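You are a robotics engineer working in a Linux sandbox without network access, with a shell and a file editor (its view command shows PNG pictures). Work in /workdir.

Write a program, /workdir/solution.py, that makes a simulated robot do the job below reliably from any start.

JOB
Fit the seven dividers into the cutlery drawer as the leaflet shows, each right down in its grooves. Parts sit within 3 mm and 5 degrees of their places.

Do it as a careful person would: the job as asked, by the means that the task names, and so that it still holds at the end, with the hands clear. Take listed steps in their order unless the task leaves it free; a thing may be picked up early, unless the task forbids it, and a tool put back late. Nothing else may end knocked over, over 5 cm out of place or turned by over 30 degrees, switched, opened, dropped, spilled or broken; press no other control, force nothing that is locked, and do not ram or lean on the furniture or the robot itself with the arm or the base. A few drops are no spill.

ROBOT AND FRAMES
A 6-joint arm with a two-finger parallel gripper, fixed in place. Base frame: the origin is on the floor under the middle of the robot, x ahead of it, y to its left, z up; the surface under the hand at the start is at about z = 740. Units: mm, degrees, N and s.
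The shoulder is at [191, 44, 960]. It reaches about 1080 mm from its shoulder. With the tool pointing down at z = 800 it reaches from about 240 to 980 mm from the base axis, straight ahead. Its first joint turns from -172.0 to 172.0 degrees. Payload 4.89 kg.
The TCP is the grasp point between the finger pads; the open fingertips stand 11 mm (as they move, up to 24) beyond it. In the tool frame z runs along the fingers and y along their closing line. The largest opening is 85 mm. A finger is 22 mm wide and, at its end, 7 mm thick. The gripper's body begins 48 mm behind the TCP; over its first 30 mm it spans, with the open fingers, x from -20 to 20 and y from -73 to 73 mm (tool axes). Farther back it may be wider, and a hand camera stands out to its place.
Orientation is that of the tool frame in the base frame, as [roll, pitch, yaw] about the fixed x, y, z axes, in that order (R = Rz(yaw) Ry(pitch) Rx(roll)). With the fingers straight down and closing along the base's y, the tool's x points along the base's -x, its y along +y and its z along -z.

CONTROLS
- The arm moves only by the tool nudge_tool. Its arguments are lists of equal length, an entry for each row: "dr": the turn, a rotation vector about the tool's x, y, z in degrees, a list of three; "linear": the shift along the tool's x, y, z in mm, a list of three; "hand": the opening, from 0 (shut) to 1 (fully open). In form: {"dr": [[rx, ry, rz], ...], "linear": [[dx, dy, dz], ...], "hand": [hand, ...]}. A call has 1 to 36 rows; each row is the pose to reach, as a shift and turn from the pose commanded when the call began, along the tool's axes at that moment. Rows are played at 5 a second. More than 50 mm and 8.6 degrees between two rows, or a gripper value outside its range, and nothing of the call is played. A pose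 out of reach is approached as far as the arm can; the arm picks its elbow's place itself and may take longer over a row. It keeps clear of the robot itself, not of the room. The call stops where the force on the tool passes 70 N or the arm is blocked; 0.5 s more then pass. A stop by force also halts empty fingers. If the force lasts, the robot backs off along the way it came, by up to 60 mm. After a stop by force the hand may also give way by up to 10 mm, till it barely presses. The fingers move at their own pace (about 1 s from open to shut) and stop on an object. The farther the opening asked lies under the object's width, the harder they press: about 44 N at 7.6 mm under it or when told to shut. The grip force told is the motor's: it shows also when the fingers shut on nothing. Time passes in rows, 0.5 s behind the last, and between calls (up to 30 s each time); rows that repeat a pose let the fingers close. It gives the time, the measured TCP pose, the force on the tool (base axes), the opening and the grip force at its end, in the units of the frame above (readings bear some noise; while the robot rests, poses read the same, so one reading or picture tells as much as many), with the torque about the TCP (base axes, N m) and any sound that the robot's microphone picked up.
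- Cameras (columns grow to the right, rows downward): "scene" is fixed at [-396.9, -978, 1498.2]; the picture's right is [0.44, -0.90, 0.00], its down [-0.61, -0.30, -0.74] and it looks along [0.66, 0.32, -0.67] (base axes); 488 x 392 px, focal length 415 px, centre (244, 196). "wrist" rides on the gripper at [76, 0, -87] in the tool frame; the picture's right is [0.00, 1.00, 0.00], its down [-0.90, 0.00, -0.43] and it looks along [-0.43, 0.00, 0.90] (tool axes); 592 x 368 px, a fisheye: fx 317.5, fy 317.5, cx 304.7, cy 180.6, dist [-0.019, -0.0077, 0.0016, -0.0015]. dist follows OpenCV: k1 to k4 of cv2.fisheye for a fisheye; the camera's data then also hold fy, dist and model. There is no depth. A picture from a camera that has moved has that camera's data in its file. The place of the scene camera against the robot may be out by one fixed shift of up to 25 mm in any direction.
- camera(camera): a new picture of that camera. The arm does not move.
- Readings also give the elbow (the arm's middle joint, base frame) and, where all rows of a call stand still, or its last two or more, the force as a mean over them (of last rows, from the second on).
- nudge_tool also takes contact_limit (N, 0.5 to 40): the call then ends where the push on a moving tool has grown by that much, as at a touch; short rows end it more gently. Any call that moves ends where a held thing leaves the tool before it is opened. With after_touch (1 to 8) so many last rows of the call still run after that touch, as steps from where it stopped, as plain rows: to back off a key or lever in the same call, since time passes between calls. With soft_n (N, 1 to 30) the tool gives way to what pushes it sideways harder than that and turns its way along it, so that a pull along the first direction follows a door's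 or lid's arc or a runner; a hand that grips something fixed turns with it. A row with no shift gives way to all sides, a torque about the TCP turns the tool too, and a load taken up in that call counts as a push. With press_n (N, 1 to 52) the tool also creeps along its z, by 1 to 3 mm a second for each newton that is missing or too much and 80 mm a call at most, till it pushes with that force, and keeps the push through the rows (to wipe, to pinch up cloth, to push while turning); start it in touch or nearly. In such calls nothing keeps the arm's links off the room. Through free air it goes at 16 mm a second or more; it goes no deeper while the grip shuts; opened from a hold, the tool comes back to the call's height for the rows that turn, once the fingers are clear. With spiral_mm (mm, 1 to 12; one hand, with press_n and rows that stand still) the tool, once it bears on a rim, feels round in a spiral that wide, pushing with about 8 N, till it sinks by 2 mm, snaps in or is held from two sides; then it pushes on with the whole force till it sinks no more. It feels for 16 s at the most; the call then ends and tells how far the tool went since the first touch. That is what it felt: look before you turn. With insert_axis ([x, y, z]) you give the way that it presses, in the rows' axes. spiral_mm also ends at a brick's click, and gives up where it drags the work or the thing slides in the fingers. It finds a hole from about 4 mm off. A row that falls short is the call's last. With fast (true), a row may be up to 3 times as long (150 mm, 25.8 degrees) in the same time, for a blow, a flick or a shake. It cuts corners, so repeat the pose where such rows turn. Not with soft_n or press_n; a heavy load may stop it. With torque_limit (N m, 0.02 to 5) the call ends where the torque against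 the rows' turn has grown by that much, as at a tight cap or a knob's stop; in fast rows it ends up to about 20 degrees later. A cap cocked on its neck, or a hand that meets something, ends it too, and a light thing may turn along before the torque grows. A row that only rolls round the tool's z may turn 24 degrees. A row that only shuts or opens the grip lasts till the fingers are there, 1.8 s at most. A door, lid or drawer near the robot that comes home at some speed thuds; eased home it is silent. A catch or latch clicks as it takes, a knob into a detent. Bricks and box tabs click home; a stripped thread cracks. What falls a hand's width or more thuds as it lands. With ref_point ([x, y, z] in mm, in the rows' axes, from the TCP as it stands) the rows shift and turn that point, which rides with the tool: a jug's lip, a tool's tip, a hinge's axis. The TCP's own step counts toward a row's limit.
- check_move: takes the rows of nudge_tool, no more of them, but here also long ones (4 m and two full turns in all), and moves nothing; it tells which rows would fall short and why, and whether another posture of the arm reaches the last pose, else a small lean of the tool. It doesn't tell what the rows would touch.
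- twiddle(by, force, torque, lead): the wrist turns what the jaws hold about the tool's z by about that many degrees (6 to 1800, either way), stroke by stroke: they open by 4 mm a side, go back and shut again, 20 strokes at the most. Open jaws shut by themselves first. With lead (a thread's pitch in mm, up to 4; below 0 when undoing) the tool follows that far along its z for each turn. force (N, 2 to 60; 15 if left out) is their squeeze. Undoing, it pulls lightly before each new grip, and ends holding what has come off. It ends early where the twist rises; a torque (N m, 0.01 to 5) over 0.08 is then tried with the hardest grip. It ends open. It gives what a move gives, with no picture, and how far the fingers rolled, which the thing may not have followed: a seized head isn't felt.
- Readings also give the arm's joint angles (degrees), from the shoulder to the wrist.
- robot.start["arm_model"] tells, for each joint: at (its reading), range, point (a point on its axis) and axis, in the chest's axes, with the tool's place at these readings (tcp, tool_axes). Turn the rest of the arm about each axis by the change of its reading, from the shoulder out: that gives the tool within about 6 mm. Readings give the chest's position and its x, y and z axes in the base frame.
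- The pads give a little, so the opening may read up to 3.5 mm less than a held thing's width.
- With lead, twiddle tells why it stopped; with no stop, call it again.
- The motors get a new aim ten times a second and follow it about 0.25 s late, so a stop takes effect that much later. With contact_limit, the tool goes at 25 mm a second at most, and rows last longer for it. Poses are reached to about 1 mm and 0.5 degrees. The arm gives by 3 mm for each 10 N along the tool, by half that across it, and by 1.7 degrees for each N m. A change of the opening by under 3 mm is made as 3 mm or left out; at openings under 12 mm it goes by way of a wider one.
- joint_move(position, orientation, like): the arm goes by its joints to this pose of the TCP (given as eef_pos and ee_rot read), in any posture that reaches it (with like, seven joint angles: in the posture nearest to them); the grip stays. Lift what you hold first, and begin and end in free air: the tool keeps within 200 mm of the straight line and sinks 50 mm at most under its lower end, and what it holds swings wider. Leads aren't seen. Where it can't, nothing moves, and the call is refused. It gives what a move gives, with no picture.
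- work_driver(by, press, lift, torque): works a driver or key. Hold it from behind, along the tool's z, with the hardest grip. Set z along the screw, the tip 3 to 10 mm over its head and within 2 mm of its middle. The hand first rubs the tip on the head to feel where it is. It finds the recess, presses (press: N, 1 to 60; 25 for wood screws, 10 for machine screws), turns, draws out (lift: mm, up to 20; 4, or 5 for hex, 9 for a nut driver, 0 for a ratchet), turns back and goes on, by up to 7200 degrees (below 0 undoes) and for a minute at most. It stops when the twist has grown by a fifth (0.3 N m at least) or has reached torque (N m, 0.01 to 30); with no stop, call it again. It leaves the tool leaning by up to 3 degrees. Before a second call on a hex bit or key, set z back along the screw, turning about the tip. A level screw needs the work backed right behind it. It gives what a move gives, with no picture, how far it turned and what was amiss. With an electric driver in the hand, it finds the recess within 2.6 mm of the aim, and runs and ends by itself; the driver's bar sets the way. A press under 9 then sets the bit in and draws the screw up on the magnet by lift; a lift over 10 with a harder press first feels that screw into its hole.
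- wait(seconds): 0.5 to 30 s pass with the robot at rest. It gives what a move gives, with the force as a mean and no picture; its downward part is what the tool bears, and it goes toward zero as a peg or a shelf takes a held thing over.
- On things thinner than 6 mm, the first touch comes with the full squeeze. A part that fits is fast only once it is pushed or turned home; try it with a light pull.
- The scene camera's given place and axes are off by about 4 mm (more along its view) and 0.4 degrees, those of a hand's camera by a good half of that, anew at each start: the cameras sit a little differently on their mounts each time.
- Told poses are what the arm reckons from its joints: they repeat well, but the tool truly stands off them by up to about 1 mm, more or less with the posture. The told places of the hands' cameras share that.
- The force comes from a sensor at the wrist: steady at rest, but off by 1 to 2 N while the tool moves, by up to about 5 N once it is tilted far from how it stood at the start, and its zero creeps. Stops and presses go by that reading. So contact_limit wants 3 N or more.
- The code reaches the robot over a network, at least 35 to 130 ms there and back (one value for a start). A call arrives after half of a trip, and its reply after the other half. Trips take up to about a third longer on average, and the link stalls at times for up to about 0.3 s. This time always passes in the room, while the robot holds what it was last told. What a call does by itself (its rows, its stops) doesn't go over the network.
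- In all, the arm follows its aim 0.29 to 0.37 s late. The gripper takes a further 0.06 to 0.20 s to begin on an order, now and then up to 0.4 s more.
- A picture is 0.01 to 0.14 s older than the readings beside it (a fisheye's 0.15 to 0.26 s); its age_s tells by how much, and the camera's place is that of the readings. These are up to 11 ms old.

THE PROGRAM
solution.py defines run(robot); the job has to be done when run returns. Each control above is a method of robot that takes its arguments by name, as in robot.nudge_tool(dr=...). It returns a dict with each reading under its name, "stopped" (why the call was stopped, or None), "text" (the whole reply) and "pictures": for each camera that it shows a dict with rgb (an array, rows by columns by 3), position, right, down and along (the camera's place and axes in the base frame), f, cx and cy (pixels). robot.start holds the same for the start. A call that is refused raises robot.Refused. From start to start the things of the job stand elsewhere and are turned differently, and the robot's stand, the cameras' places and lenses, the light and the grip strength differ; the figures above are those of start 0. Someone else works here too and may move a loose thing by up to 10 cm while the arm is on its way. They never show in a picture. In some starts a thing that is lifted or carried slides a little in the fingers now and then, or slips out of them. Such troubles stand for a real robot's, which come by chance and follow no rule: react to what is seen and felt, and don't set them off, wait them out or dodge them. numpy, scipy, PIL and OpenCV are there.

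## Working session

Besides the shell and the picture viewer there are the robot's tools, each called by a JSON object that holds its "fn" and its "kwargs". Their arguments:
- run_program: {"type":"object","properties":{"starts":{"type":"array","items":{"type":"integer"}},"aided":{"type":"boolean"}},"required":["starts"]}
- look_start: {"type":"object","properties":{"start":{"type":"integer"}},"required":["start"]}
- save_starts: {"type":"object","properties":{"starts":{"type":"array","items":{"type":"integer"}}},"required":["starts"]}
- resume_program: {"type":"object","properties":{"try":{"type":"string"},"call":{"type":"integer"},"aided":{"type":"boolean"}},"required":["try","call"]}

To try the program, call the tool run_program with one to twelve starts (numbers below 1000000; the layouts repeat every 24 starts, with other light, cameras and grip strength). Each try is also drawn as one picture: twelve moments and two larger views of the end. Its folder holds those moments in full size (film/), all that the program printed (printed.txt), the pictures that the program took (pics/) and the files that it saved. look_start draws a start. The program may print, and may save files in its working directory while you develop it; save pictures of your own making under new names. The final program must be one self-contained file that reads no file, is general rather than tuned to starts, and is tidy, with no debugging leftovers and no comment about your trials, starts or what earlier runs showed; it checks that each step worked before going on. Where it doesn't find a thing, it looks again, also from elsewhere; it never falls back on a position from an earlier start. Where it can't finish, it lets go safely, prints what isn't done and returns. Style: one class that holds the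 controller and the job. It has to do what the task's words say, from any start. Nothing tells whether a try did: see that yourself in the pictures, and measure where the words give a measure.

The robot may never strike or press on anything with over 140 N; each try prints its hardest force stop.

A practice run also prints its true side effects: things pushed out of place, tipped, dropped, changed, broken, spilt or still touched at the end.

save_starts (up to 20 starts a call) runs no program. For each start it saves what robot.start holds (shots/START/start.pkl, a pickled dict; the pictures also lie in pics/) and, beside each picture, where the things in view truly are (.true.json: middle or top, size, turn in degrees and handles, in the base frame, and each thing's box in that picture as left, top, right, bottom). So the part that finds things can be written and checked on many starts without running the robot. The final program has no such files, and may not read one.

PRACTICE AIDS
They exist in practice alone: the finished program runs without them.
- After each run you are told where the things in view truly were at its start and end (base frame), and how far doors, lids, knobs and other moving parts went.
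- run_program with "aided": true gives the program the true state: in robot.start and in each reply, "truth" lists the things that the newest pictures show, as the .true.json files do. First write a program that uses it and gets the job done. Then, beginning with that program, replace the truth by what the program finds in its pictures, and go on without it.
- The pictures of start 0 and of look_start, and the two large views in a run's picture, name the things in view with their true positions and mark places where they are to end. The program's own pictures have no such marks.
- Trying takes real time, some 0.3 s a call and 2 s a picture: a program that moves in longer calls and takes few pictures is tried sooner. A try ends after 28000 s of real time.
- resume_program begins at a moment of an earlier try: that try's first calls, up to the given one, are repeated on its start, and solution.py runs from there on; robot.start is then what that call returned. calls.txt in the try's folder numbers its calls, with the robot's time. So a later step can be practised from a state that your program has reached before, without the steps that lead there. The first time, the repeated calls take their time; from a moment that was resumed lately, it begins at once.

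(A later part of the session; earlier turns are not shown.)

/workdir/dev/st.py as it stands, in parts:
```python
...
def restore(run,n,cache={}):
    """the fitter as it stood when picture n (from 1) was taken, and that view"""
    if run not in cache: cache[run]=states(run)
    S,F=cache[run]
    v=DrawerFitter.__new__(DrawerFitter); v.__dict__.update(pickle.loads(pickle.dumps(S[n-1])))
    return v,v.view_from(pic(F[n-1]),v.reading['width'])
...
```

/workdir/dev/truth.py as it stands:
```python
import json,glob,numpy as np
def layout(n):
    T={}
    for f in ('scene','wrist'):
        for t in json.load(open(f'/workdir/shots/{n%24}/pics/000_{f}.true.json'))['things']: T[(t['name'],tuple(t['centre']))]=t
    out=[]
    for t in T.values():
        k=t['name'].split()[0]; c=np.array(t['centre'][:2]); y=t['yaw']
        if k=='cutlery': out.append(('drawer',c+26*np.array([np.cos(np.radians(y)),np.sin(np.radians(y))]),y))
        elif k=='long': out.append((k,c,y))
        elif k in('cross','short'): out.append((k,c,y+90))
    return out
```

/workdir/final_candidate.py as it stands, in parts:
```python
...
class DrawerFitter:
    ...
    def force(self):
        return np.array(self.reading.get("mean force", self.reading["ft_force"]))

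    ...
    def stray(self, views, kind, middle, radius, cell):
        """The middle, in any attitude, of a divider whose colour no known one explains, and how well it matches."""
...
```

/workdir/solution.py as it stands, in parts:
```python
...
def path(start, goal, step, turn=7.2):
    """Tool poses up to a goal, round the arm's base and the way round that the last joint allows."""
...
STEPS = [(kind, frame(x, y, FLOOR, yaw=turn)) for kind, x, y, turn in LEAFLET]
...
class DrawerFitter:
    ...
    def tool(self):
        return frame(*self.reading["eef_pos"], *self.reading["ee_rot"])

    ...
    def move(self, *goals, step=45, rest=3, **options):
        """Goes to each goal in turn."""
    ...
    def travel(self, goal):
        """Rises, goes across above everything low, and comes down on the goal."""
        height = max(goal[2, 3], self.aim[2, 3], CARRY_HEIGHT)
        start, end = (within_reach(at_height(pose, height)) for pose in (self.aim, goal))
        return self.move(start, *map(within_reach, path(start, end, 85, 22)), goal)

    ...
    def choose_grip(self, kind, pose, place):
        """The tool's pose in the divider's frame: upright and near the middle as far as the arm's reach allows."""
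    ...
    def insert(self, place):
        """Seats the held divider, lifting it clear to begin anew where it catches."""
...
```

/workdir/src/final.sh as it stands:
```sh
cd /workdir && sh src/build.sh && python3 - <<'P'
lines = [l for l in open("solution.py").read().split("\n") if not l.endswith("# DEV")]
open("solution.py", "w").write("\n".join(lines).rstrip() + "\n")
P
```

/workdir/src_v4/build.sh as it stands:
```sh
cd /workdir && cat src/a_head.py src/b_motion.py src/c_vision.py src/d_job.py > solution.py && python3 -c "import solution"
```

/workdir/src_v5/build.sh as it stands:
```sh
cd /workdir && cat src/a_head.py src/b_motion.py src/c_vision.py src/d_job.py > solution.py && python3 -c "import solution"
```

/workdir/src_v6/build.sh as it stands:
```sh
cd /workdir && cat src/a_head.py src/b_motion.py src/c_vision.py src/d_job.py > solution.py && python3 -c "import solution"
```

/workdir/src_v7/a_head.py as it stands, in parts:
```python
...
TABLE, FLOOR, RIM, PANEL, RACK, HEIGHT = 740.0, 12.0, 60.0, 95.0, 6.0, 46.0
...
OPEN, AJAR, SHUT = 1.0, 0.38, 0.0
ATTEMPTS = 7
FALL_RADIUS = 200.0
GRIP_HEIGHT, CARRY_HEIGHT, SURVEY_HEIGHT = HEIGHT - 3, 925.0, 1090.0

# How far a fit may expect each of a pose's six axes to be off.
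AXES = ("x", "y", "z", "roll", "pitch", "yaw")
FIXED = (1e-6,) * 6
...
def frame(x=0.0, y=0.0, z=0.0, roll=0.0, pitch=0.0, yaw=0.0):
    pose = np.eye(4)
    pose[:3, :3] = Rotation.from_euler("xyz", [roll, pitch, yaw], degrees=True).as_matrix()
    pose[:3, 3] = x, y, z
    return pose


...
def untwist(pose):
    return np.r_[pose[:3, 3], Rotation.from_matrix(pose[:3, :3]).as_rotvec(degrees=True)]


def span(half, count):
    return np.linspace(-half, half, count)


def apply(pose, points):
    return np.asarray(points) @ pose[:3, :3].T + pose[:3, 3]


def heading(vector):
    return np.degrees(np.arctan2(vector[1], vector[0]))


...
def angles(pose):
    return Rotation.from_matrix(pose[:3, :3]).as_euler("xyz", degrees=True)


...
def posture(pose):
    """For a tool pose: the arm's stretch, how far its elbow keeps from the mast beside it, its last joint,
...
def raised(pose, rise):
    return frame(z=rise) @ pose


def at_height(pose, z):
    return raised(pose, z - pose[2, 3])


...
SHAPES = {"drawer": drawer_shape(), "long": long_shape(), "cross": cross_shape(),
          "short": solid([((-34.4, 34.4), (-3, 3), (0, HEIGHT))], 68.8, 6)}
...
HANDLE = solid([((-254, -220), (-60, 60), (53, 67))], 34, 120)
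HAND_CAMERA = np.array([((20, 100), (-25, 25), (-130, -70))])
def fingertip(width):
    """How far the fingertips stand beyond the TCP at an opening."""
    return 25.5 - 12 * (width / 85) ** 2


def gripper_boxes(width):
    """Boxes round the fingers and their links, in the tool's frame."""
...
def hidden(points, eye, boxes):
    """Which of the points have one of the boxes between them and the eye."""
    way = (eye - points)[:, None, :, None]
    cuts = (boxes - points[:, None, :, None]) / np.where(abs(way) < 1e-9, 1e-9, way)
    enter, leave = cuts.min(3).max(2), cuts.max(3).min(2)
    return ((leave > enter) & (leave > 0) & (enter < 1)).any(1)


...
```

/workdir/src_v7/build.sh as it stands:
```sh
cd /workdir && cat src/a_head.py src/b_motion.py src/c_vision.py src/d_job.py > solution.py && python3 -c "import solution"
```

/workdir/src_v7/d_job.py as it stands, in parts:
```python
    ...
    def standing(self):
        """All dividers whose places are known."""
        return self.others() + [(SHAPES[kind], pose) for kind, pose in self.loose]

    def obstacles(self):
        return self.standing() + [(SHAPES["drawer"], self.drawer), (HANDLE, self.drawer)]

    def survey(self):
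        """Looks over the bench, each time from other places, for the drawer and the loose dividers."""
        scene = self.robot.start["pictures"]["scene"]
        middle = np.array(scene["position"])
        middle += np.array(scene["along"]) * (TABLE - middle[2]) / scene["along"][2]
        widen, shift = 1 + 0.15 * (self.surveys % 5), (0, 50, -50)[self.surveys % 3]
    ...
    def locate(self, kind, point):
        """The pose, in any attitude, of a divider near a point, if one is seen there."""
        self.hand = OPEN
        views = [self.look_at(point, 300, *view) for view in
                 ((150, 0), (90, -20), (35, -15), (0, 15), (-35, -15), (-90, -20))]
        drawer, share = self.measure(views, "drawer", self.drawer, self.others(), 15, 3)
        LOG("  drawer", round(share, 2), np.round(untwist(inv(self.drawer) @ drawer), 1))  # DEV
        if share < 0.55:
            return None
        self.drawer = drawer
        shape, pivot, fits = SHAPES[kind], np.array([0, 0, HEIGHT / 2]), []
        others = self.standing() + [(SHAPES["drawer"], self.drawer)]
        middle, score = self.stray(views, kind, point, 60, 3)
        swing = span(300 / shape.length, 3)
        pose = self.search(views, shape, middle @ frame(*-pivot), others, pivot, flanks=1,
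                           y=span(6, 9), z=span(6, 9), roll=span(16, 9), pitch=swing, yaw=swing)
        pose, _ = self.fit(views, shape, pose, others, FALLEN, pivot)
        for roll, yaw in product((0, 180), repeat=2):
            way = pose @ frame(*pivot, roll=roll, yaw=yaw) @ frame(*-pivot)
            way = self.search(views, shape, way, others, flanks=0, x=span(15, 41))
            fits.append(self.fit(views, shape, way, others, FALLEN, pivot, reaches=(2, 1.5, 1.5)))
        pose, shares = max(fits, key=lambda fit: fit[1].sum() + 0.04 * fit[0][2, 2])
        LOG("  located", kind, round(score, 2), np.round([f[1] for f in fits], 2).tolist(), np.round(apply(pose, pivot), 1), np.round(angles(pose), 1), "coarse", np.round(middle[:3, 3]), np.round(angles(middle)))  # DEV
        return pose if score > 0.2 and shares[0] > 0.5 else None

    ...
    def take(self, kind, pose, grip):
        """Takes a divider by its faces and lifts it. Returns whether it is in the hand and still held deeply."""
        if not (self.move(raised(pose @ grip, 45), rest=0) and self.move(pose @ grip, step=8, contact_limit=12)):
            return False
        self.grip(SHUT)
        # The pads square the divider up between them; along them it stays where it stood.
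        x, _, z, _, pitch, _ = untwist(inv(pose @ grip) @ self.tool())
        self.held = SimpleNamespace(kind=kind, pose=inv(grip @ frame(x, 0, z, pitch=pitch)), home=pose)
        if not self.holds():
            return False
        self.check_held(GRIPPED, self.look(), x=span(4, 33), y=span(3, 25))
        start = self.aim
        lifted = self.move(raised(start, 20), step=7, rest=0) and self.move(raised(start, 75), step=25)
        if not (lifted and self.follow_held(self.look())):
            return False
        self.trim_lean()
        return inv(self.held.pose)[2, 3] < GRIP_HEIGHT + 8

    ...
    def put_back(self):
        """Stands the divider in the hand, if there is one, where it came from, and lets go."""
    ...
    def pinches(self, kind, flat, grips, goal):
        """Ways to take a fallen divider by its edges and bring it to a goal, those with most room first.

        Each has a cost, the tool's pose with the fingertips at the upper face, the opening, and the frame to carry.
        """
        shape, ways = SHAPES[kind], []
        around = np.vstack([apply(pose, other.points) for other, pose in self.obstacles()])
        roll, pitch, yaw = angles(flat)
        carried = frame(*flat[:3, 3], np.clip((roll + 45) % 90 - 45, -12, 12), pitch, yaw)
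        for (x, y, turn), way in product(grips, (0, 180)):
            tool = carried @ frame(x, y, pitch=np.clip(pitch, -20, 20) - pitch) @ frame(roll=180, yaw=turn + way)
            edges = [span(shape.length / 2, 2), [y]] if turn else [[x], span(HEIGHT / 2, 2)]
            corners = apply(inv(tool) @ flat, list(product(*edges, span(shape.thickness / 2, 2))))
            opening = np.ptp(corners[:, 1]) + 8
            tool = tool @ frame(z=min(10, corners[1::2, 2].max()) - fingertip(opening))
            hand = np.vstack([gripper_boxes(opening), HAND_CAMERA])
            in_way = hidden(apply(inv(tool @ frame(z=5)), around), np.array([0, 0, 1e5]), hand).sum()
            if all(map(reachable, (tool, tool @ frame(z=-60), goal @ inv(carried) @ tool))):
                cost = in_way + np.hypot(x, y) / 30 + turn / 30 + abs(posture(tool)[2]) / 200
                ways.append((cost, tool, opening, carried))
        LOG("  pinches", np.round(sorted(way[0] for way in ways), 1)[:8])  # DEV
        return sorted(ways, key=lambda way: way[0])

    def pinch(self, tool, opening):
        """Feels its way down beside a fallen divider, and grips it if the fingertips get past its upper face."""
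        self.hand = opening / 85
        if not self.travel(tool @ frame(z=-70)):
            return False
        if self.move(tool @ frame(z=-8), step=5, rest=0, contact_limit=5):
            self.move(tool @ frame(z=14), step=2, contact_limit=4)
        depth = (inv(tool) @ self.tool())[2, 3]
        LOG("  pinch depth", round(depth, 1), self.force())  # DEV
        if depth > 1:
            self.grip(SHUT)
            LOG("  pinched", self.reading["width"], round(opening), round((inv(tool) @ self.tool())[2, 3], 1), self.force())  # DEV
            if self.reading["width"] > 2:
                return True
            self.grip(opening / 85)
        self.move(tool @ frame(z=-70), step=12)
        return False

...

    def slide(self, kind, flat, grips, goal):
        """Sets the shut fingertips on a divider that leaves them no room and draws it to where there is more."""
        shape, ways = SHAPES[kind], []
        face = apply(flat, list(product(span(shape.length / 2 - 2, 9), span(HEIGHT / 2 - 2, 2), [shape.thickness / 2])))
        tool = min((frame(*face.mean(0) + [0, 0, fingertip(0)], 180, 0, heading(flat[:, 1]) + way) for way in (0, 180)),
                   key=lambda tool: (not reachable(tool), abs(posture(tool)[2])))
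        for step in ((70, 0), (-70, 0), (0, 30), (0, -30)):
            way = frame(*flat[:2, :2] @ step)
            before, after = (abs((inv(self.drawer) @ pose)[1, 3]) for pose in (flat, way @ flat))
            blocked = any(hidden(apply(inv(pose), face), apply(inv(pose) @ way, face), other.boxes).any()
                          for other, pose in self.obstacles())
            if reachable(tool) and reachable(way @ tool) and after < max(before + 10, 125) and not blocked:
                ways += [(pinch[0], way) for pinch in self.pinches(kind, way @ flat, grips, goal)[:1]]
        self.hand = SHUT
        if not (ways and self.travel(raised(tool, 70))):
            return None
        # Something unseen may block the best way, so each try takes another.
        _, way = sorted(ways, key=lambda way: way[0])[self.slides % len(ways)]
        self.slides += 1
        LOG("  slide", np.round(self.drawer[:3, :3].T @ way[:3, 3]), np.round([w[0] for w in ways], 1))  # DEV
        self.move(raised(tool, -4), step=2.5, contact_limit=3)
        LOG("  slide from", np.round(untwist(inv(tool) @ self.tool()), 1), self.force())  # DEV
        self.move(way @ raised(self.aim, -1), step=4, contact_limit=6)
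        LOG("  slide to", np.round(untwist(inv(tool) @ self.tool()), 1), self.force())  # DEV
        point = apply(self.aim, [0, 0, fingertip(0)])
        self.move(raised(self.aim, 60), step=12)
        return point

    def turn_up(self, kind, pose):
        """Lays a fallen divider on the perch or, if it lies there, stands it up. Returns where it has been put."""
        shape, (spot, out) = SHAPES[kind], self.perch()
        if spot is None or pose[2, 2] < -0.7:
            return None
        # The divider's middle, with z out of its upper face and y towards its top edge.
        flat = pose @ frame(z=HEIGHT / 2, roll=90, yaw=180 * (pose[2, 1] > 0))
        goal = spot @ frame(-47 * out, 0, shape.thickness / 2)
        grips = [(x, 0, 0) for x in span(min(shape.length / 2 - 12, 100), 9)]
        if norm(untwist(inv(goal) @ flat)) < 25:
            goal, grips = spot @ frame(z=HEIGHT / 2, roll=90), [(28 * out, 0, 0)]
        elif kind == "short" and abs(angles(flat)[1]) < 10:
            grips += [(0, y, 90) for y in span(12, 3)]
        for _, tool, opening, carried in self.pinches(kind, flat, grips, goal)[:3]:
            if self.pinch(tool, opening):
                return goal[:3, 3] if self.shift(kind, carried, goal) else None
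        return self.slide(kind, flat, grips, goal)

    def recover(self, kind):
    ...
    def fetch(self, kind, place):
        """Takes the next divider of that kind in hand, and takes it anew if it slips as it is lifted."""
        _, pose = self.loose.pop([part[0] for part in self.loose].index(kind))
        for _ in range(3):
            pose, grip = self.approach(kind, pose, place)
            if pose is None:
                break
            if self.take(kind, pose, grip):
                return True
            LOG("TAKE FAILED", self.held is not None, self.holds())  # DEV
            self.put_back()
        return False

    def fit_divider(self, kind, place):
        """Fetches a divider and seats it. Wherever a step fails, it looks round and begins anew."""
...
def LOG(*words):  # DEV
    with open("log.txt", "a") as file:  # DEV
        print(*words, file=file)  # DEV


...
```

View /workdir/runs/036_start23/film.png

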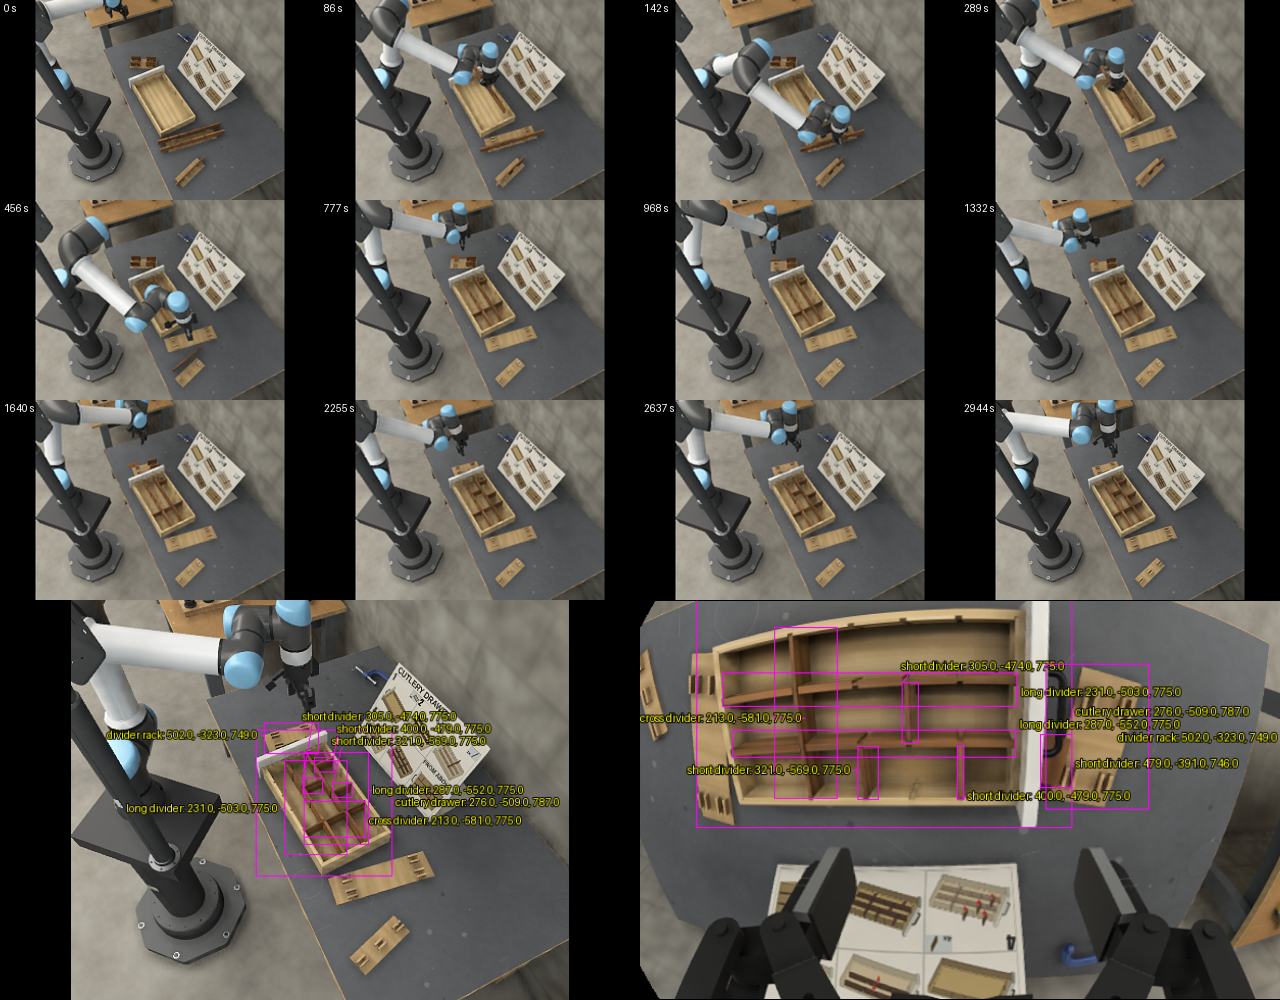

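```bash
cd /workdir; cat > dev/pc.py <<'E'
import glob,re,collections
rows=[]
for d in sorted(glob.glob('runs/03[26]_*')+glob.glob('runs/02[45]_*')):
    try: L=open(d+'/log.txt').read().split('\n')
    except: continue
    costs=None;k=0
    for i,l in enumerate(L):
        if l.startswith('  located'): costs=None;k=0;kind=l.split()[1]
        if l.startswith('  pinches') and costs is None:
            costs=[float(x) for x in re.findall(r'[\d.]+',l)]
        if l.startswith('  pinch depth') and costs:
            dep=float(l.split()[2]); ok=False
            for m in L[i+1:i+3]:
                if m.startswith('  pinched'): ok=float(m.split()[1])>2
            if k<len(costs): rows.append((costs[k],dep,ok,kind,d[5:],k))
            k+=1
        if 'passed its limit' in l: k+=1
import numpy as np
for lo,hi in ((0,2),(2,4),(4,6),(6,10),(10,15),(15,20),(20,30),(30,50),(50,999)):
    r=[x for x in rows if lo<=x[0]<hi]
    print(lo,hi,len(r),'ok',sum(x[2] for x in r),'depths',np.round(np.percentile([x[1] for x in r],[0,25,50,75,100])) if r else '')
print([x for x in rows if x[2] and x[0]>6])
E
python3 dev/pc.py
```

```text
0 2 84 ok 50 depths [-4. -3. 10. 14. 14.]
2 4 24 ok 16 depths [ 2.  4.  7.  8. 14.]
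4 6 0 ok 0 depths 
6 10 0 ok 0 depths 
10 15 26 ok 5 depths [-44. -42. -17. -10.  14.]
15 20 17 ok 1 depths [-54. -21. -10.  -4.   3.]
20 30 25 ok 1 depths [-58. -56. -56. -16.   3.]
30 50 82 ok 1 depths [-70. -42. -42. -41.   6.]
50 999 0 ok 0 depths 
[(12.2, 7.9, True, 'short', '024_start1', 0), (12.2, -34.1, True, 'short', '024_start1', 0), (12.6, 13.9, True, 'short', '024_start1', 1), (15.8, 2.9, True, 'short', '032_start5', 0), (11.7, 7.9, True, 'short', '036_start12', 0), (31.8, 6.2, True, 'short', '036_start23', 0), (29.8, 2.7, True, 'short', '036_start23', 0), (12.1, 12.6, True, 'long', '036_start8', 0)]
```

```bash
cd /workdir; grep -n "RECOVER\|located\|truth\|pinched\|set down\|=====\|pinch depth\|  pinches" runs/036_start8/log.txt | cut -c1-200 | tail -42
```

```text
899:  pinch depth 7.8 [-0.6  0.8  0.5]
900:  pinched 69.2 77 4.7 [-1.38  1.39  5.37]
902:  set down True [ 0.4  0.3 -0.7 -0.1 -0.2  0.2] 69.2
943:RECOVER short 0.52 [ 540. -478.  839.] [-210.  -70.   99.]
958:  located short 0.8 [[0.92, 0.84], [0.92, 0.84], [0.92, 0.84], [0.92, 0.84]] [ 541.6 -475.8  838. ] [ 89.3  -0.1 -50.7] coarse [ 543. -477.  838.] [-90.  -0. 130.]
959:  truth [541.0, -476.0, 838.0] 40.0 90 [835.0, 841.0] in drawer frame [-212.  -70.   98.]
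960:  pinches [3.4 3.5 3.8 3.8 3.9 3.9]
962:  pinch depth 7.6 [-1.3  0.1  0.1]
963:  pinched 69.2 77 4.9 [-1.65  1.28  5.02]
966:  set down False [  0.1  -0.  -10.   -0.1   0.1 -23.6] 0.0
1007:RECOVER short 0.62 [ 456. -527.  779.] [-113.  -86.   39.]
1022:  located short 0.84 [[0.88, 0.93], [0.88, 0.93], [0.88, 0.93], [0.88, 0.93]] [ 458.3 -524.2  780.1] [-88.8  50.8 -49.9] coarse [ 459. -523.  780.] [-90.  52. -51.]
1023:  truth [458.0, -525.0, 781.0] -50.0 90 [752.0, 809.0] in drawer frame [-116.  -86.   41.]
1024:  pinches [0.1 0.2 0.2 0.4 0.4 0.6 6.6 6.8]
1025:  pinch depth 13.8 [-2.47  1.1   0.2 ]
1026:  pinched 46.1 54 13.5 [-2.71  2.16  2.23]
1028:  set down True [-0.   0.2  0.1  0.2  0.1 -0.1] 46.1
1043:  located short 0.81 [[0.89, 0.83], [0.89, 0.83], [0.89, 0.83], [0.89, 0.83]] [ 541.1 -475.6  837.9] [-89.4   0.  129.4] coarse [ 542. -477.  838.] [ 90.  -0. 129.]
1044:  truth [541.0, -476.0, 838.0] -140.0 90 [835.0, 841.0] in drawer frame [-212.  -70.   98.]
1045:  pinches [3.4 3.5 3.8 3.8 3.9 3.9]
1047:  pinch depth 7.5 [-2.3 -0.1  0.4]
1048:  pinched 69.2 77 4.5 [-2.76  0.85  5.21]
1050:  set down True [ 0.4  0.3 -0.  -0.  -0.3  0.2] 69.2
1065:  located short 0.8 [[0.88, 0.86], [0.88, 0.86], [0.88, 0.86], [0.88, 0.86]] [ 541.2 -475.5  837.9] [ 89.5  -0.2 -50.4] coarse [ 542. -477.  838.] [ 85.  -0. -51.]
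1066:  truth [541.0, -476.0, 838.0] -140.0 90 [835.0, 841.0] in drawer frame [-212.  -71.   98.]
1067:  pinches [3.4 3.5 3.8 3.8 3.9 3.9]
1069:  pinch depth 7.2 [-2.1  0.   0.8]
1070:  pinched 69.2 77 4.5 [-2.95  1.22  5.7 ]
1072:  set down True [-0.1  0.  -0.4 -0.1  0.1  0. ] 69.2
1087:  located short 0.8 [[0.9, 0.82], [0.9, 0.82], [0.9, 0.82], [0.9, 0.82]] [ 541.8 -475.9  837.9] [ 88.8  -0.1 -50.2] coarse [ 543. -476.  838.] [ 94.  -0. 130.]
1088:  truth [542.0, -476.0, 838.0] -140.0 90 [835.0, 841.0] in drawer frame [-212.  -70.   98.]
1089:  pinches [3.4 3.5 3.8 3.8 3.9 3.9]
1091:  pinch depth 7.3 [-2.3 -0.2  1. ]
1092:  pinched 69.2 77 4.6 [-2.34  1.42  5.59]
1094:  set down True [ 0.1  0.4 -0.6  0.2 -0.   0.1] 69.2
1109:  located short 0.8 [[0.89, 0.84], [0.89, 0.84], [0.89, 0.84], [0.89, 0.84]] [ 541.1 -475.6  838.1] [ 89.   -0.2 -50.6] coarse [ 542. -477.  838.] [-90.   0. 130.]
1110:  truth [541.0, -476.0, 838.0] -140.0 90 [835.0, 841.0] in drawer frame [-212.  -70.   98.]
1111:  pinches [3.4 3.5 3.8 3.8 3.9 3.9]
1113:  pinch depth 7.2 [-2.3  0.3  0.1]
1114:  pinched 69.2 77 4.7 [-2.56  1.32  5.34]
1116:  set down True [ 0.2  0.  -0.9 -0.1 -0.1  0. ] 69.2
1157:===== final check 2613.2
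```

```bash
cd /workdir; cat > dev/sl.py <<'E'
import glob,re,numpy as np
for d in sorted(glob.glob('runs/03[1-6]_*')):
    try: L=open(d+'/log.txt').read().split('\n')
    except: continue
    last=None; out=[]; pend=None
    for l in L:
        num=lambda s:[float(x) for x in re.findall(r'-?\d+\.?\d*',s)]
        if l.startswith('  truth'):
            p=np.array(num(l)[:3])
            if pend is not None: out.append('%s z%.0f mv%.0f'%(pend[0],pend[1],np.linalg.norm(p-last))); pend=None
            last=p
        if l.startswith('  slide from'): pend=[cost,num(l)[2]]
        if l.startswith('  slide ['): cost=''
    if out: print(d[5:],' |'.join(out))
E
python3 dev/sl.py
```

```text
032_start5  z-2 mv3 | z-2 mv3
036_start12  z-0 mv1 | z0 mv27 | z-0 mv53 | z-0 mv52
036_start23  z-6 mv26 | z-4 mv6 | z-1 mv0 | z-0 mv13 | z-0 mv0 | z-0 mv21 | z-0 mv0 | z-0 mv5 | z-0 mv24 | z-7 mv7 | z-10 mv0 | z-9 mv0 | z-9 mv0
036_start8  z-4 mv1 | z4 mv6 | z0 mv41 | z-0 mv47 | z1 mv19
```

```bash
cd /workdir; python3 - <<'E'
import re
p='src/d_job.py'; s=open(p).read()
def rep(a,b,n=1):
    global s
    assert s.count(a)==n,(a,s.count(a))
    s=s.replace(a,b)
rep('''        if not (self.move(raised(pose @ grip, 45), rest=0) and self.move(pose @ grip, step=8, contact_limit=12)):
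''','''        if not self.move(pose @ grip, step=8, contact_limit=12):
''')
rep('''            if all(map(reachable, (tool, tool @ frame(z=-60), goal @ inv(carried) @ tool))):
''','''            if in_way < 18 and all(map(reachable, (tool, tool @ frame(z=-HOVER), goal @ inv(carried) @ tool))):
''')
rep('''        if not self.travel(tool @ frame(z=-70)):
''','''        if not self.travel(tool @ frame(z=-HOVER)):
''')
rep('''        self.move(tool @ frame(z=-70), step=12)
''','''        self.move(tool @ frame(z=-HOVER), step=12)
''')
rep('''        if not (ways and self.travel(raised(tool, 70))):
''','''        if not (ways and self.slides < SLIDES and self.travel(raised(tool, HOVER))):
''')
rep('''        self.move(raised(tool, -4), step=2.5, contact_limit=3)
''','''        if self.move(raised(tool, 20), step=5, rest=0, contact_limit=5):
            self.move(raised(tool, -4), step=2.5, contact_limit=3)
''')
rep('''        self.move(way @ raised(self.aim, -1), step=4, contact_limit=6)
''','''        if (self.aim - tool)[2, 3] < 8:
            self.move(way @ raised(self.aim, -1), step=4, contact_limit=6)
''')
rep('''        self.move(raised(self.aim, 60), step=12)
        return point
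''','''        self.move(at_height(self.aim, tool[2, 3] + HOVER), step=12)
        return point
''')
rep('''        grips = [(x, 0, 0) for x in span(min(shape.length / 2 - 12, 100), 9)]
''','''        if kind == "short" and flat[:3, 1] @ goal[:3, 1] < 0:
            flat = flat @ frame(yaw=180)
        grips = [(x, 0, 0) for x in span(min(shape.length / 2 - 12, 100), 9)]
''')
rep('''        # The divider's middle, with z out of its upper face and y towards its top edge.
''','''        # The divider's middle, with z out of its upper face and y towards its top edge; a short one has no top edge.
''')
rep('''        if spot is None or pose[2, 2] < -0.7:
''','''        if spot is None or pose[2, 2] < -0.7:
''')
open(p,'w').write(s)
p='src/a_head.py'; s=open(p).read()
rep('''ATTEMPTS = 7
FALL_RADIUS = 200.0
''','''ATTEMPTS, SLIDES = 7, 8
FALL_RADIUS = 200.0
''')
rep('''GRIP_HEIGHT, CARRY_HEIGHT, SURVEY_HEIGHT = HEIGHT - 3, 925.0, 1090.0
''','''GRIP_HEIGHT, CARRY_HEIGHT, SURVEY_HEIGHT = HEIGHT - 3, 925.0, 1090.0
# This far above a fallen divider the hand clears the drawer's front; any lower it goes by touch.
HOVER = 115.0
''')
open(p,'w').write(s)
E
sh src/build.sh; cat dev/dropper.py >> solution.py; python3 -c "import ast;ast.parse(open('solution.py').read())"
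```

```text
(no output)
```

{"fn": "run_program", "kwargs": {"starts": [23,8], "aided": true}}

```text
start 23: the program ran to its end; ended at 1391 s after 658 calls; force stops 0; side effects: none; picture: runs/037_start23/film.png
truly, at the start (base frame, mm): cutlery drawer middle [278.0, -510.0, 787.0], turned -132.0 degrees; long divider middle [109.0, -753.0, 769.0], turned -53.0 degrees; long divider middle [71.0, -782.0, 769.0], turned -53.0 degrees; cross divider middle [-98.0, -816.0, 769.0], turned -118.0 degrees; short divider middle [551.0, -227.0, 769.0], turned -163.0 degrees; short divider middle [584.0, -332.0, 769.0], turned -163.0 degrees; short divider middle [499.0, -243.0, 769.0], turned -163.0 degrees; short divider middle [532.0, -348.0, 769.0], turned -163.0 degrees; divider rack middle [541.0, -287.0, 749.0], turned -163.0 degrees
truly, at the end (base frame, mm): cutlery drawer middle [278.0, -510.0, 787.0], turned -132.0 degrees; long divider middle [289.0, -554.0, 775.0], turned -132.0 degrees; long divider middle [234.0, -504.0, 775.0], turned -132.0 degrees; cross divider middle [214.0, -581.0, 775.0], turned -132.0 degrees; short divider middle [496.0, -393.0, 763.0], turned -149.0 degrees; short divider middle [584.0, -332.0, 769.0], turned -163.0 degrees; short divider middle [403.0, -482.0, 775.0], turned -132.0 degrees; short divider middle [532.0, -348.0, 769.0], turned -163.0 degrees; divider rack middle [542.0, -287.0, 749.0], turned -163.0 degrees; leaflet middle [529.0, -754.0, 873.0], turned -129.0 degrees
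Not done: divider 5, a short one, is not seen right down in its grooves.
Not done: divider 6, a short one, is not seen right down in its grooves.
Not done: divider 7, a short one, is not seen right down in its grooves.

start 8: the program ran to its end; ended at 1752 s after 727 calls; force stops 0; side effects: none; picture: runs/037_start8/film.png
truly, at the start (base frame, mm): cutlery drawer middle [443.0, -649.0, 787.0], turned -140.0 degrees; long divider middle [231.0, -848.0, 769.0], turned -45.0 degrees; long divider middle [197.0, -882.0, 769.0], turned -45.0 degrees; cross divider middle [187.0, -990.0, 769.0], turned -126.0 degrees; short divider middle [661.0, -293.0, 769.0], turned -130.0 degrees; short divider middle [745.0, -363.0, 769.0], turned -130.0 degrees; short divider middle [626.0, -334.0, 769.0], turned -130.0 degrees; short divider middle [710.0, -405.0, 769.0], turned -130.0 degrees
truly, at the end (base frame, mm): cutlery drawer middle [443.0, -649.0, 787.0], turned -140.0 degrees; long divider middle [447.0, -694.0, 775.0], turned -140.0 degrees; long divider middle [401.0, -637.0, 775.0], turned -140.0 degrees; cross divider middle [370.0, -710.0, 775.0], turned -140.0 degrees; short divider middle [661.0, -293.0, 769.0], turned -130.0 degrees; short divider middle [745.0, -363.0, 769.0], turned -130.0 degrees; short divider middle [581.0, -470.0, 743.0], turned 42.0 degrees; short divider middle [710.0, -405.0, 769.0], turned -130.0 degrees
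Not done: divider 4, a short one, is not seen right down in its grooves.
Not done: divider 5, a short one, is not seen right down in its grooves.
Not done: divider 6, a short one, is not seen right down in its grooves.
Not done: divider 7, a short one, is not seen right down in its grooves.
```

```bash
cd /workdir; python3 dev/rec4.py 037; for s in 23 8; do echo == $s; grep -n "RECOVER\|located\|truth\|pinched\|set down\|=====\|pinch depth\|  pinches\|slide" runs/037_start$s/log.txt | cut -c1-170 | tail -22; done
```

```text
start23:
  long IN
  long drop3/21 R(317,23,25) @-0/-0 IN
  cross drop10/23 R(279,-23,16) @88/-5 d14G46 set @90/0 d14G46 set @0/0 IN
  short drop3/17 R(-373,-13,26) @0/-0 IN
  short drop10/23 R(-258,84,24) @0/0 takefail takefail takefail R(-255,86,23) @-0/-0 takefail takefail takefail R(-256,86,21) @-0/1 takefail takefail takefail
  final
start8:
  long IN
  long drop4/22 R(276,-23,21) @-90/0 d14G46 set @-90/0 d14G46 set @0/0 IN
  cross takefail drop7/20 R(276,76,16) @-91/-5 d14G46 set @-91/0 d14G46 set @-0/0 IN
  short drop7/19 R(-245,-47,0) @90/-0 slide(-30,-1)>(-0.1,0.6,-57.9) @23/2 slide(2,-70)>(6.9,-69.5,4.9) @-21/0 slide(1,-70)>(-0.9,-69.5,4.8) @-14/-2 R(-244,-47,-0) @90/-0 slide(-30,-1)>(0.1,0.2,-57.5) @-23/-2 slide(2,-70)>(4.6,-69.6,5.) @-21/0 slide(1,-70)>(-0.6,-70.1,5.5) @20/-1 slide(2,-70)>(3.7,70.,5.) @-14/7 R(-244,-46,-0) @-89/-0 slide(-30,-1)>(0.,0.4,-57.2) @22/3
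  final
== 23
310:  truth [351.0, -326.0, 838.0] -135.0 90 [835.0, 841.0] in drawer frame [-211.  -69.   98.]
311:  pinches [1.1 1.7]
312:  pinch depth 14.0 [ 0.83 -0.34  0.62]
313:  pinched 45.6 54 13.7 [ 0.86 -0.16  0.94]
315:  set down True [ 0.1  0.4  0.   0.  -0.3 -0.1] 45.6
330:  located cross 0.46 [[0.9, 0.8], [0.9, 0.8], [0.86, 0.44], [0.86, 0.44]] [ 316.2 -294.2  857.8] [  0.3   0.  -42.3] coarse [ 316. -293.  859.] [  0.  -1. -42.]
331:  truth [315.0, -294.0, 858.0] -132.0 0 [835.0, 881.0] in drawer frame [-211. -117.  118.]
374:===== short [-130.    73.6] 679.2
431:RECOVER short 0.57 [ 501. -243.  766.] [-373.  -13.   26.]
446:  located short 0.64 [[0.84, 0.91], [0.84, 0.91], [0.84, 0.91], [0.84, 0.91]] [ 500.2 -242.9  768.9] [  0.   -0.4 -71.9] coarse [ 501. -243.  767.] [ -0.  -0. 108.]
447:  truth [500.0, -243.0, 769.0] -162.0 0 [746.0, 792.0] in drawer frame [-372.  -14.   29.]
486:===== short [-10.   73.6] 866.4
539:RECOVER short 0.41 [ 496. -393.  764.] [-258.   84.   24.]
554:  located short 0.42 [[0.93, 0.78], [0.93, 0.78], [0.93, 0.78], [0.93, 0.78]] [ 496.1 -393.2  762.4] [0.000e+00 1.000e-01 1.207e+02] coarse [ 496. -394.  764.] [  2. 
555:  truth [496.0, -393.0, 763.0] -149.0 0 [740.0, 786.0] in drawer frame [-258.   83.   23.]
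617:RECOVER short 0.35 [ 496. -397.  763.] [-255.   86.   23.]
632:  located short 0.43 [[0.92, 0.72], [0.92, 0.72], [0.92, 0.72], [0.92, 0.71]] [ 495.9 -393.3  763.1] [ -0.3  -0.  -59.3] coarse [ 496. -393.  764.] [ -2.   3. -59.]
633:  truth [496.0, -393.0, 763.0] -149.0 0 [740.0, 786.0] in drawer frame [-258.   83.   23.]
695:RECOVER short 0.37 [ 496. -396.  761.] [-256.   86.   21.]
710:  located short 0.39 [[0.9, 0.85], [0.9, 0.85], [0.9, 0.85], [0.9, 0.86]] [ 496.1 -393.4  762.8] [ -0.    0.7 120.8] coarse [ 496. -392.  764.] [  2.  -3. 121.]
711:  truth [496.0, -393.0, 763.0] -149.0 0 [740.0, 786.0] in drawer frame [-258.   83.   23.]
773:===== final check 1362.2
== 8
717:  slide from [-0.4  0.1  3.1  0.  -0.1  0.2] [-0.53  2.25  1.58]
718:  slide to [ 3.7 70.   5.   0.  -0.2  0.2] [-0.86  1.38 -0.73]
733:  located short 0.6 [[0.47, 0.55], [0.47, 0.55], [0.46, 0.55], [0.46, 0.56]] [ 589.8 -458.3  765.5] [-13.5   6.7 131.3] coarse [ 579. -451.  758.] [ -9.  -1. 131.]
734:  truth [581.0, -470.0, 743.0] 42.0 90 [740.0, 746.0] in drawer frame [-246.  -49.    3.]
777:RECOVER short 0.65 [ 582. -473.  740.] [-244.  -46.   -0.]
792:  located short 0.52 [[0.85, 0.83], [0.85, 0.83], [0.85, 0.83], [0.85, 0.83]] [ 580.3 -470.1  743.2] [-88.9  -0.  131.4] coarse [ 581. -470.  743.] [ 87.  -3. 133.]
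793:  truth [581.0, -470.0, 743.0] 42.0 90 [740.0, 746.0] in drawer frame [-246.  -49.    3.]
794:  pinches []
795:  pinches []
796:  pinches []
797:  pinches [3.4 3.8]
798:  slide [-30.  -1.   0.] [3.4]
800:  slide from [  0.    0.4 -57.2   0.2  -0.1   0.1] [-0.8  0.1  0.3]
801:  slide to [  0.    0.4 -57.2   0.2  -0.1   0.1] [-0.8  0.1  0.3]
816:  located short 0.56 [[0.59, 0.54], [0.59, 0.55], [0.59, 0.54], [0.59, 0.54]] [ 589.4 -463.1  765.1] [ 21.9   2.8 -49.1] coarse [ 591. -461.  756.] [ -8.  -0. 134.]
817:  truth [581.0, -470.0, 743.0] 42.0 90 [740.0, 746.0] in drawer frame [-246.  -49.    3.]
818:  pinches []
819:  pinches []
820:  pinches []
821:  pinches []
822:  pinches []
865:===== final check 1727.0
```

```bash
cd /workdir; cp -r src src_v8; python3 - <<'E'
p='src/d_job.py'; s=open(p).read()
def rep(a,b,n=1):
    global s
    assert s.count(a)==n,(a,s.count(a))
    s=s.replace(a,b)
rep('''        return self.standing() + [(SHAPES["drawer"], self.drawer), (HANDLE, self.drawer)]
''','''        return self.standing() + [(SHAPES["drawer"], self.drawer), (HANDLE, self.drawer)]

    def in_way(self, tool, opening):
        """How many edge points of known things the hand meets as it goes along its fingers to a pose."""
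        around = np.vstack([apply(inv(tool) @ pose, other.points) for other, pose in self.obstacles()])
        return hidden(around, np.array([0, 0, 1e5]), np.vstack([gripper_boxes(opening), HAND_CAMERA])).sum()
''')
rep('''        others = self.standing() + [(SHAPES["drawer"], self.drawer)]
        middle, score = self.stray(views, kind, point, 60, 3)
''','''        others = self.obstacles()
        middle, score = self.stray(views, kind, point, 60, 3)
''')
rep('''        around = np.vstack([apply(pose, other.points) for other, pose in self.obstacles()])
        roll, pitch''','''        roll, pitch''')
rep('''            hand = np.vstack([gripper_boxes(opening), HAND_CAMERA])
            in_way = hidden(apply(inv(tool @ frame(z=5)), around), np.array([0, 0, 1e5]), hand).sum()
            if in_way < 18 and all(map(reachable, (tool, tool @ frame(z=-HOVER), goal @ inv(carried) @ tool))):
''','''            in_way = self.in_way(tool @ frame(z=5), opening)
            if in_way < CRAMPED and all(map(reachable, (tool, tool @ frame(z=-HOVER), goal @ inv(carried) @ tool))):
''')
a=s.index('    def slide(self'); b=s.index('    def turn_up(self')
s=s[:a]+'''    def roomier(self, face, points, cost):
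        """A shift of a divider with this upper face to where the cost of taking it is low, if there is one."""
        ways = []
        for step in ((70, 0), (-70, 0), (0, 30), (0, -30)):
            way = frame(*face[:2, :2] @ step)
            before, after = (abs((inv(self.drawer) @ pose)[1, 3]) for pose in (face, way @ face))
            blocked = any(hidden(apply(inv(pose), points), apply(inv(pose) @ way, points), other.boxes).any()
                          for other, pose in self.obstacles())
            if after < max(before + 10, 125) and not blocked and cost(way) < CRAMPED:
                ways.append(way)
        LOG("  ways", np.round([cost(way) for way in ways], 1))  # DEV
        # Something unseen may block the best way, so each try takes another.
        return sorted(ways, key=cost)[self.slides % len(ways)] if ways and self.slides < SLIDES else None

    def slide(self, face, length, width, cost):
        """Sets the shut fingertips on a divider that leaves them no room and draws it to where there is more.

        Returns where its upper face should be then.
        """
        points = apply(face, list(product(span(length / 2 - 4, 9), span(width / 2 - 3, 3), [0])))
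        way, touches = self.roomier(face, points, cost), []
        if way is None:
            return None
        for point, turn, lean in product(points, (0, 90, 180, 270), (0, 25)):
            tool = frame(*point, 180, 0, heading(face[:, 0]) + turn) @ frame(pitch=lean)
            tool = tool @ frame(11 * np.sign(lean), 0, -fingertip(0))
            if all(map(reachable, (tool, way @ tool, tool @ frame(z=-HOVER)))):
                awkward = norm(point - face[:3, 3]) / 10 + lean / 10 + abs(posture(tool)[2]) / 200
                touches.append((self.in_way(tool, 0) + self.in_way(way @ tool, 0) + awkward, tool))
        self.hand, self.slides = SHUT, self.slides + 1
        _, tool = min(touches, key=lambda touch: touch[0], default=(0, None))
        if tool is None or not self.travel(tool @ frame(z=-HOVER)):
            return None
        LOG("  slide", np.round(self.drawer[:3, :3].T @ way[:3, 3]), round(_, 1), np.round(apply(inv(self.drawer) @ tool, [0, 0, fingertip(0)])), np.round(angles(inv(self.drawer) @ tool)))  # DEV
        if self.move(tool @ frame(z=-20), step=5, rest=0, contact_limit=5):
            self.move(tool @ frame(z=4), step=2.5, contact_limit=3)
        LOG("  slide from", np.round(untwist(inv(tool) @ self.tool()), 1), self.force())  # DEV
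        start = self.aim
        if (start - tool)[2, 3] < 8:
            self.move(way @ raised(start, -1), step=4, contact_limit=6)
        LOG("  slide to", np.round(untwist(inv(tool) @ self.tool()), 1), self.force())  # DEV
        moved = self.aim - start
        self.move(moved + tool @ frame(z=-HOVER), step=12)
        return (face + moved)[:3, 3]

'''+s[b:]
rep('''        return self.slide(kind, flat, grips, goal)
''','''        return self.slide(flat @ frame(z=shape.thickness / 2), shape.length, HEIGHT, lambda way: min(
            (pinch[0] for pinch in self.pinches(kind, way @ flat, grips, goal)), default=np.inf))
''')
rep('''            self.put_back()
        return False

    def fit_divider''','''            cramped = self.held is None and self.in_way(pose @ grip, 85 * AJAR) >= CRAMPED
            self.put_back()
            if cramped:
                self.slide(pose @ frame(z=HEIGHT), SHAPES[kind].length, SHAPES[kind].thickness,
                           lambda way: self.in_way(way @ pose @ grip, 85 * AJAR))
                break
        return False

    def fit_divider''')
rep('''        self.move(moved + tool @ frame(z=-HOVER), step=12)
        return (face + moved)[:3, 3]
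''','''        self.move(frame(*moved) @ tool @ frame(z=-HOVER), step=12)
        return face[:3, 3] + moved
''')
rep('''        moved = self.aim - start
''','''        moved = (self.aim - start)[:3, 3]
''')
open(p,'w').write(s)
p='src/a_head.py'; s=open(p).read()
rep('''HOVER = 115.0
''','''HOVER = 115.0
# With this many edge points of other things in its way the hand has no room.
CRAMPED = 18
''')
open(p,'w').write(s)
E
sh src/build.sh; cat dev/cont.py; cat dev/st.py; grep -n "DROP\|RECOVER\|  pic\|TAKE" runs/037_start23/log.txt | sed -n '/DROP at 10 of 23/,$p' | tail -n +1 | awk 'NR>0' | grep -B1 -A1 "RECOVER\|DROP" | head -40
```

```text
def run(robot):  # DEV
    """goes on with the job from the state at picture PIC of RUN, beginning with a survey"""
    import pickle, json
    f = open("/workdir/runs/%s/states.pkl" % RUN, "rb")
    for _ in range(PIC):
        state = pickle.load(f)
    v = DrawerFitter.__new__(DrawerFitter)
    v.slides = 0
    v.__dict__.update(state)
    v.robot, v.reading, v.views = robot, dict(state["reading"], **robot.start), []
    robot.start.setdefault("pictures", {})["scene"] = json.load(open("/workdir/runs/%s/pics/000_scene.json" % RUN))
    v.seated = STEPS[:len(v.seated)]
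    v.survey()
    kind, place = STEPS[len(v.seated)]
    LOG("RESULT", v.fit_divider(kind, place))


ATTEMPTS = 2
from off import *
import pickle
def states(run):
    f=open('/workdir/runs/%s/states.pkl'%run,'rb'); out=[]
    while True:
        try: out.append(pickle.load(f))
        except EOFError: break
    files=sorted(glob.glob('/workdir/runs/%s/pics/*_wrist.png'%run),key=lambda f:int(f.split('/')[-1].split('_')[0]))[1:]
    return out,files
def restore(run,n,cache={}):
    """the fitter as it stood when picture n (from 1) was taken, and that view"""
    if run not in cache: cache[run]=states(run)
    S,F=cache[run]
    v=DrawerFitter.__new__(DrawerFitter); v.__dict__.update(pickle.loads(pickle.dumps(S[n-1])))
    return v,v.view_from(pic(F[n-1]),v.reading['width'])
def items(v,view):
    it=[(SHAPES['drawer'],v.drawer)]+v.others(view if v.held else None)
    return it
226:DROP at 10 of 23
229:  pic 55
--
271:  pic 69
273:RECOVER cross 0.79 [  57. -721.  756.] [279. -23.  16.]
275:  pic 70
--
384:  pic 97
386:DROP at 3 of 17
389:  pic 98
--
429:  pic 112
431:RECOVER short 0.57 [ 501. -243.  766.] [-373.  -13.   26.]
433:  pic 113
--
496:  pic 128
498:DROP at 10 of 23
501:  pic 129
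--
537:  pic 143
539:RECOVER short 0.41 [ 496. -393.  764.] [-258.   84.   24.]
541:  pic 144
--
615:  pic 167
617:RECOVER short 0.35 [ 496. -397.  763.] [-255.   86.   23.]
619:  pic 168
--
693:  pic 191
695:RECOVER short 0.37 [ 496. -396.  761.] [-256.   86.   21.]
697:  pic 192
```

```bash
cd /workdir; grep -n "DROP\|  pic \|RECOVER" runs/037_start8/log.txt | grep -A1 "DROP" ; for s in 23 8; do echo $s; grep camera runs/037_start$s/calls.txt | awk '{print NR, $1, $2}' | sed -n '129p;130p;139,142p' ; done; head -20 dev/off.py
```

```text
103:DROP at 4 of 22
106:  pic 24
--
287:DROP at 7 of 20
290:  pic 70
--
448:DROP at 7 of 19
451:  pic 113
23
129 423 894.1
130 425 897.9
139 445 937.6
140 447 942.2
141 449 946.6
142 452 963.4
8
129 430 1010.8
130 432 1014.5
139 455 1068.8
140 465 1105.1
141 467 1108.9
142 469 1112.7
import sys,glob,json,time; sys.path.insert(0,'/workdir/dev')
import numpy as np, cv2
from truth import layout
sys.path.insert(0,'/workdir'); import solution; from solution import *
solution.LOG=lambda *a:None
def pic(f):
    c=json.load(open(f[:-4]+'.json')); c['rgb']=cv2.imread(f)[:,:,::-1].copy(); return c
def mk():
    solution.DUMP=lambda *a:None
    v=DrawerFitter.__new__(DrawerFitter); v.mount_error=np.eye(4); v.seated=[]; v.held=None; v.cast=np.zeros(2)
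    m=np.eye(4); a=np.array([-0.4286,0,0.9035]); r=np.array([0,1.,0]); m[:3,:3]=np.c_[r,np.cross(a,r),a]; m[:3,3]=[76,0,-86.6]; v.told_mount=m
    return v
def draw(v,view,items,box=None,sc=2):
    im=cv2.resize(view.lens["rgb"][:,:,::-1].copy(),None,fx=sc,fy=sc,interpolation=cv2.INTER_CUBIC)
    cam=view.told@v.mount_error
    for i,(shape,pose) in enumerate(items):
        seen=np.ones(len(shape.points),bool)
        for b,w in [(view.fingers,view.tool)]+[(s.boxes,p) for s,p in items]:
            seen[seen]=~hidden(apply(inv(w)@pose,shape.skin[seen]),apply(inv(w),cam[:3,3]),b)
        for u in project(view.lens,apply(inv(cam)@pose,shape.points[seen])):
```

```bash
cd /workdir; grep camera runs/037_start8/calls.txt | awk '{print NR, $1, $2}' | sed -n '113p'; sh src/build.sh; cat dev/cont.py | sed 's/    import pickle, json/    import pickle, json\n    RUN, PIC = ("037_start23", 129) if abs(robot.start["clock"] - 894) < 15 else ("037_start8", 113)/; s/ATTEMPTS = 2/ATTEMPTS = 4/' >> solution.py; tail -22 solution.py | head -8
cat > /tmp/t.py <<'E'
import sys; sys.path.insert(0,'/workdir/dev')
from st import *
solution.LOG=print; solution.DUMP=lambda *a:None
class R:
    class Refused(Exception): pass
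for run,n,kind,pose,up in (("037_start23",149,"short",frame(496.1,-393.2,739.4,0,0,120.7),1),("037_start8",140,"short",None,0)):
    v,view=restore(run,n); v.slides=0
    def play(poses,**o): v.aim=poses[-1]; return True
    v.play=play; v.tool=lambda: v.aim
    t=time.time()
    if up:
        grip=v.choose_grip(kind,pose,STEPS[4][1]); print('in way',v.in_way(pose@grip,85*AJAR))
        print(v.slide(pose @ frame(z=HEIGHT), SHAPES[kind].length, SHAPES[kind].thickness, lambda way: v.in_way(way @ pose @ grip, 85 * AJAR)))
    else:
        pose=frame(580.3,-470.1,743.2,-88.9,0,131.4)@frame(z=-23)
        print(v.turn_up(kind,pose))
    print(time.time()-t)
E
cd dev; python3 /tmp/t.py
```

```text
113 394 923.8
        pickle.dump(state, file)  # DEV


def run(robot):  # DEV
    """goes on with the job from the state at picture PIC of RUN, beginning with a survey"""
    import pickle, json
    RUN, PIC = ("037_start23", 129) if abs(robot.start["clock"] - 894) < 15 else ("037_start8", 113)
    f = open("/workdir/runs/%s/states.pkl" % RUN, "rb")
in way 38
  ways []
None
0.04156780242919922
  pinches []
  pinches []
  pinches []
  pinches [3.4 3.8]
  pinches [3.4 3.8]
  ways [3.4]
  pinches [3.4 3.8]
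  slide [-30.  -1.   0.] 4.9 [-255.  -50.   11.] [180. -25.   2.]
  slide from [-0.  0.  4. -0. -0.  0.] [-0.67 -0.18  0.26]
  slide to [-27.6  -0.   -7.8  -0.   -0.    0. ] [-0.67 -0.18  0.26]
[ 602.84 -450.23  745.2 ]
4.102151393890381
```

```bash
cd /workdir; sed -i 's/for step in ((70, 0), (-70, 0), (0, 30), (0, -30)):/for step in ((0, 30), (0, -30), (70, 0), (-70, 0), (0, 50), (0, -50)):/' src/d_job.py; sh src/build.sh; cat dev/cont.py | sed 's/    import pickle, json/    import pickle, json\n    RUN, PIC = ("037_start23", 129) if abs(robot.start["clock"] - 894) < 15 else ("037_start8", 113)/; s/ATTEMPTS = 2/ATTEMPTS = 4/' >> solution.py; cd dev; python3 /tmp/t.py
```

```text
in way 38
  ways []
None
0.04322481155395508
  pinches []
  pinches [3.4 3.8]
  pinches []
  pinches []
  pinches [ 3.5  3.8  3.9 16.8]
  pinches [3.4 3.8]
  pinches [ 3.5  3.8  3.9 16.8]
  ways [3.4 3.5]
  pinches [3.4 3.8]
  pinches [ 3.5  3.8  3.9 16.8]
  slide [-30.  -1.   0.] 4.9 [-255.  -50.   11.] [180. -25.   2.]
  slide from [-0.  0.  4. -0. -0.  0.] [-0.67 -0.18  0.26]
  slide to [-27.6  -0.   -7.8  -0.   -0.    0. ] [-0.67 -0.18  0.26]
[ 602.84 -450.23  745.2 ]
4.8182244300842285
```

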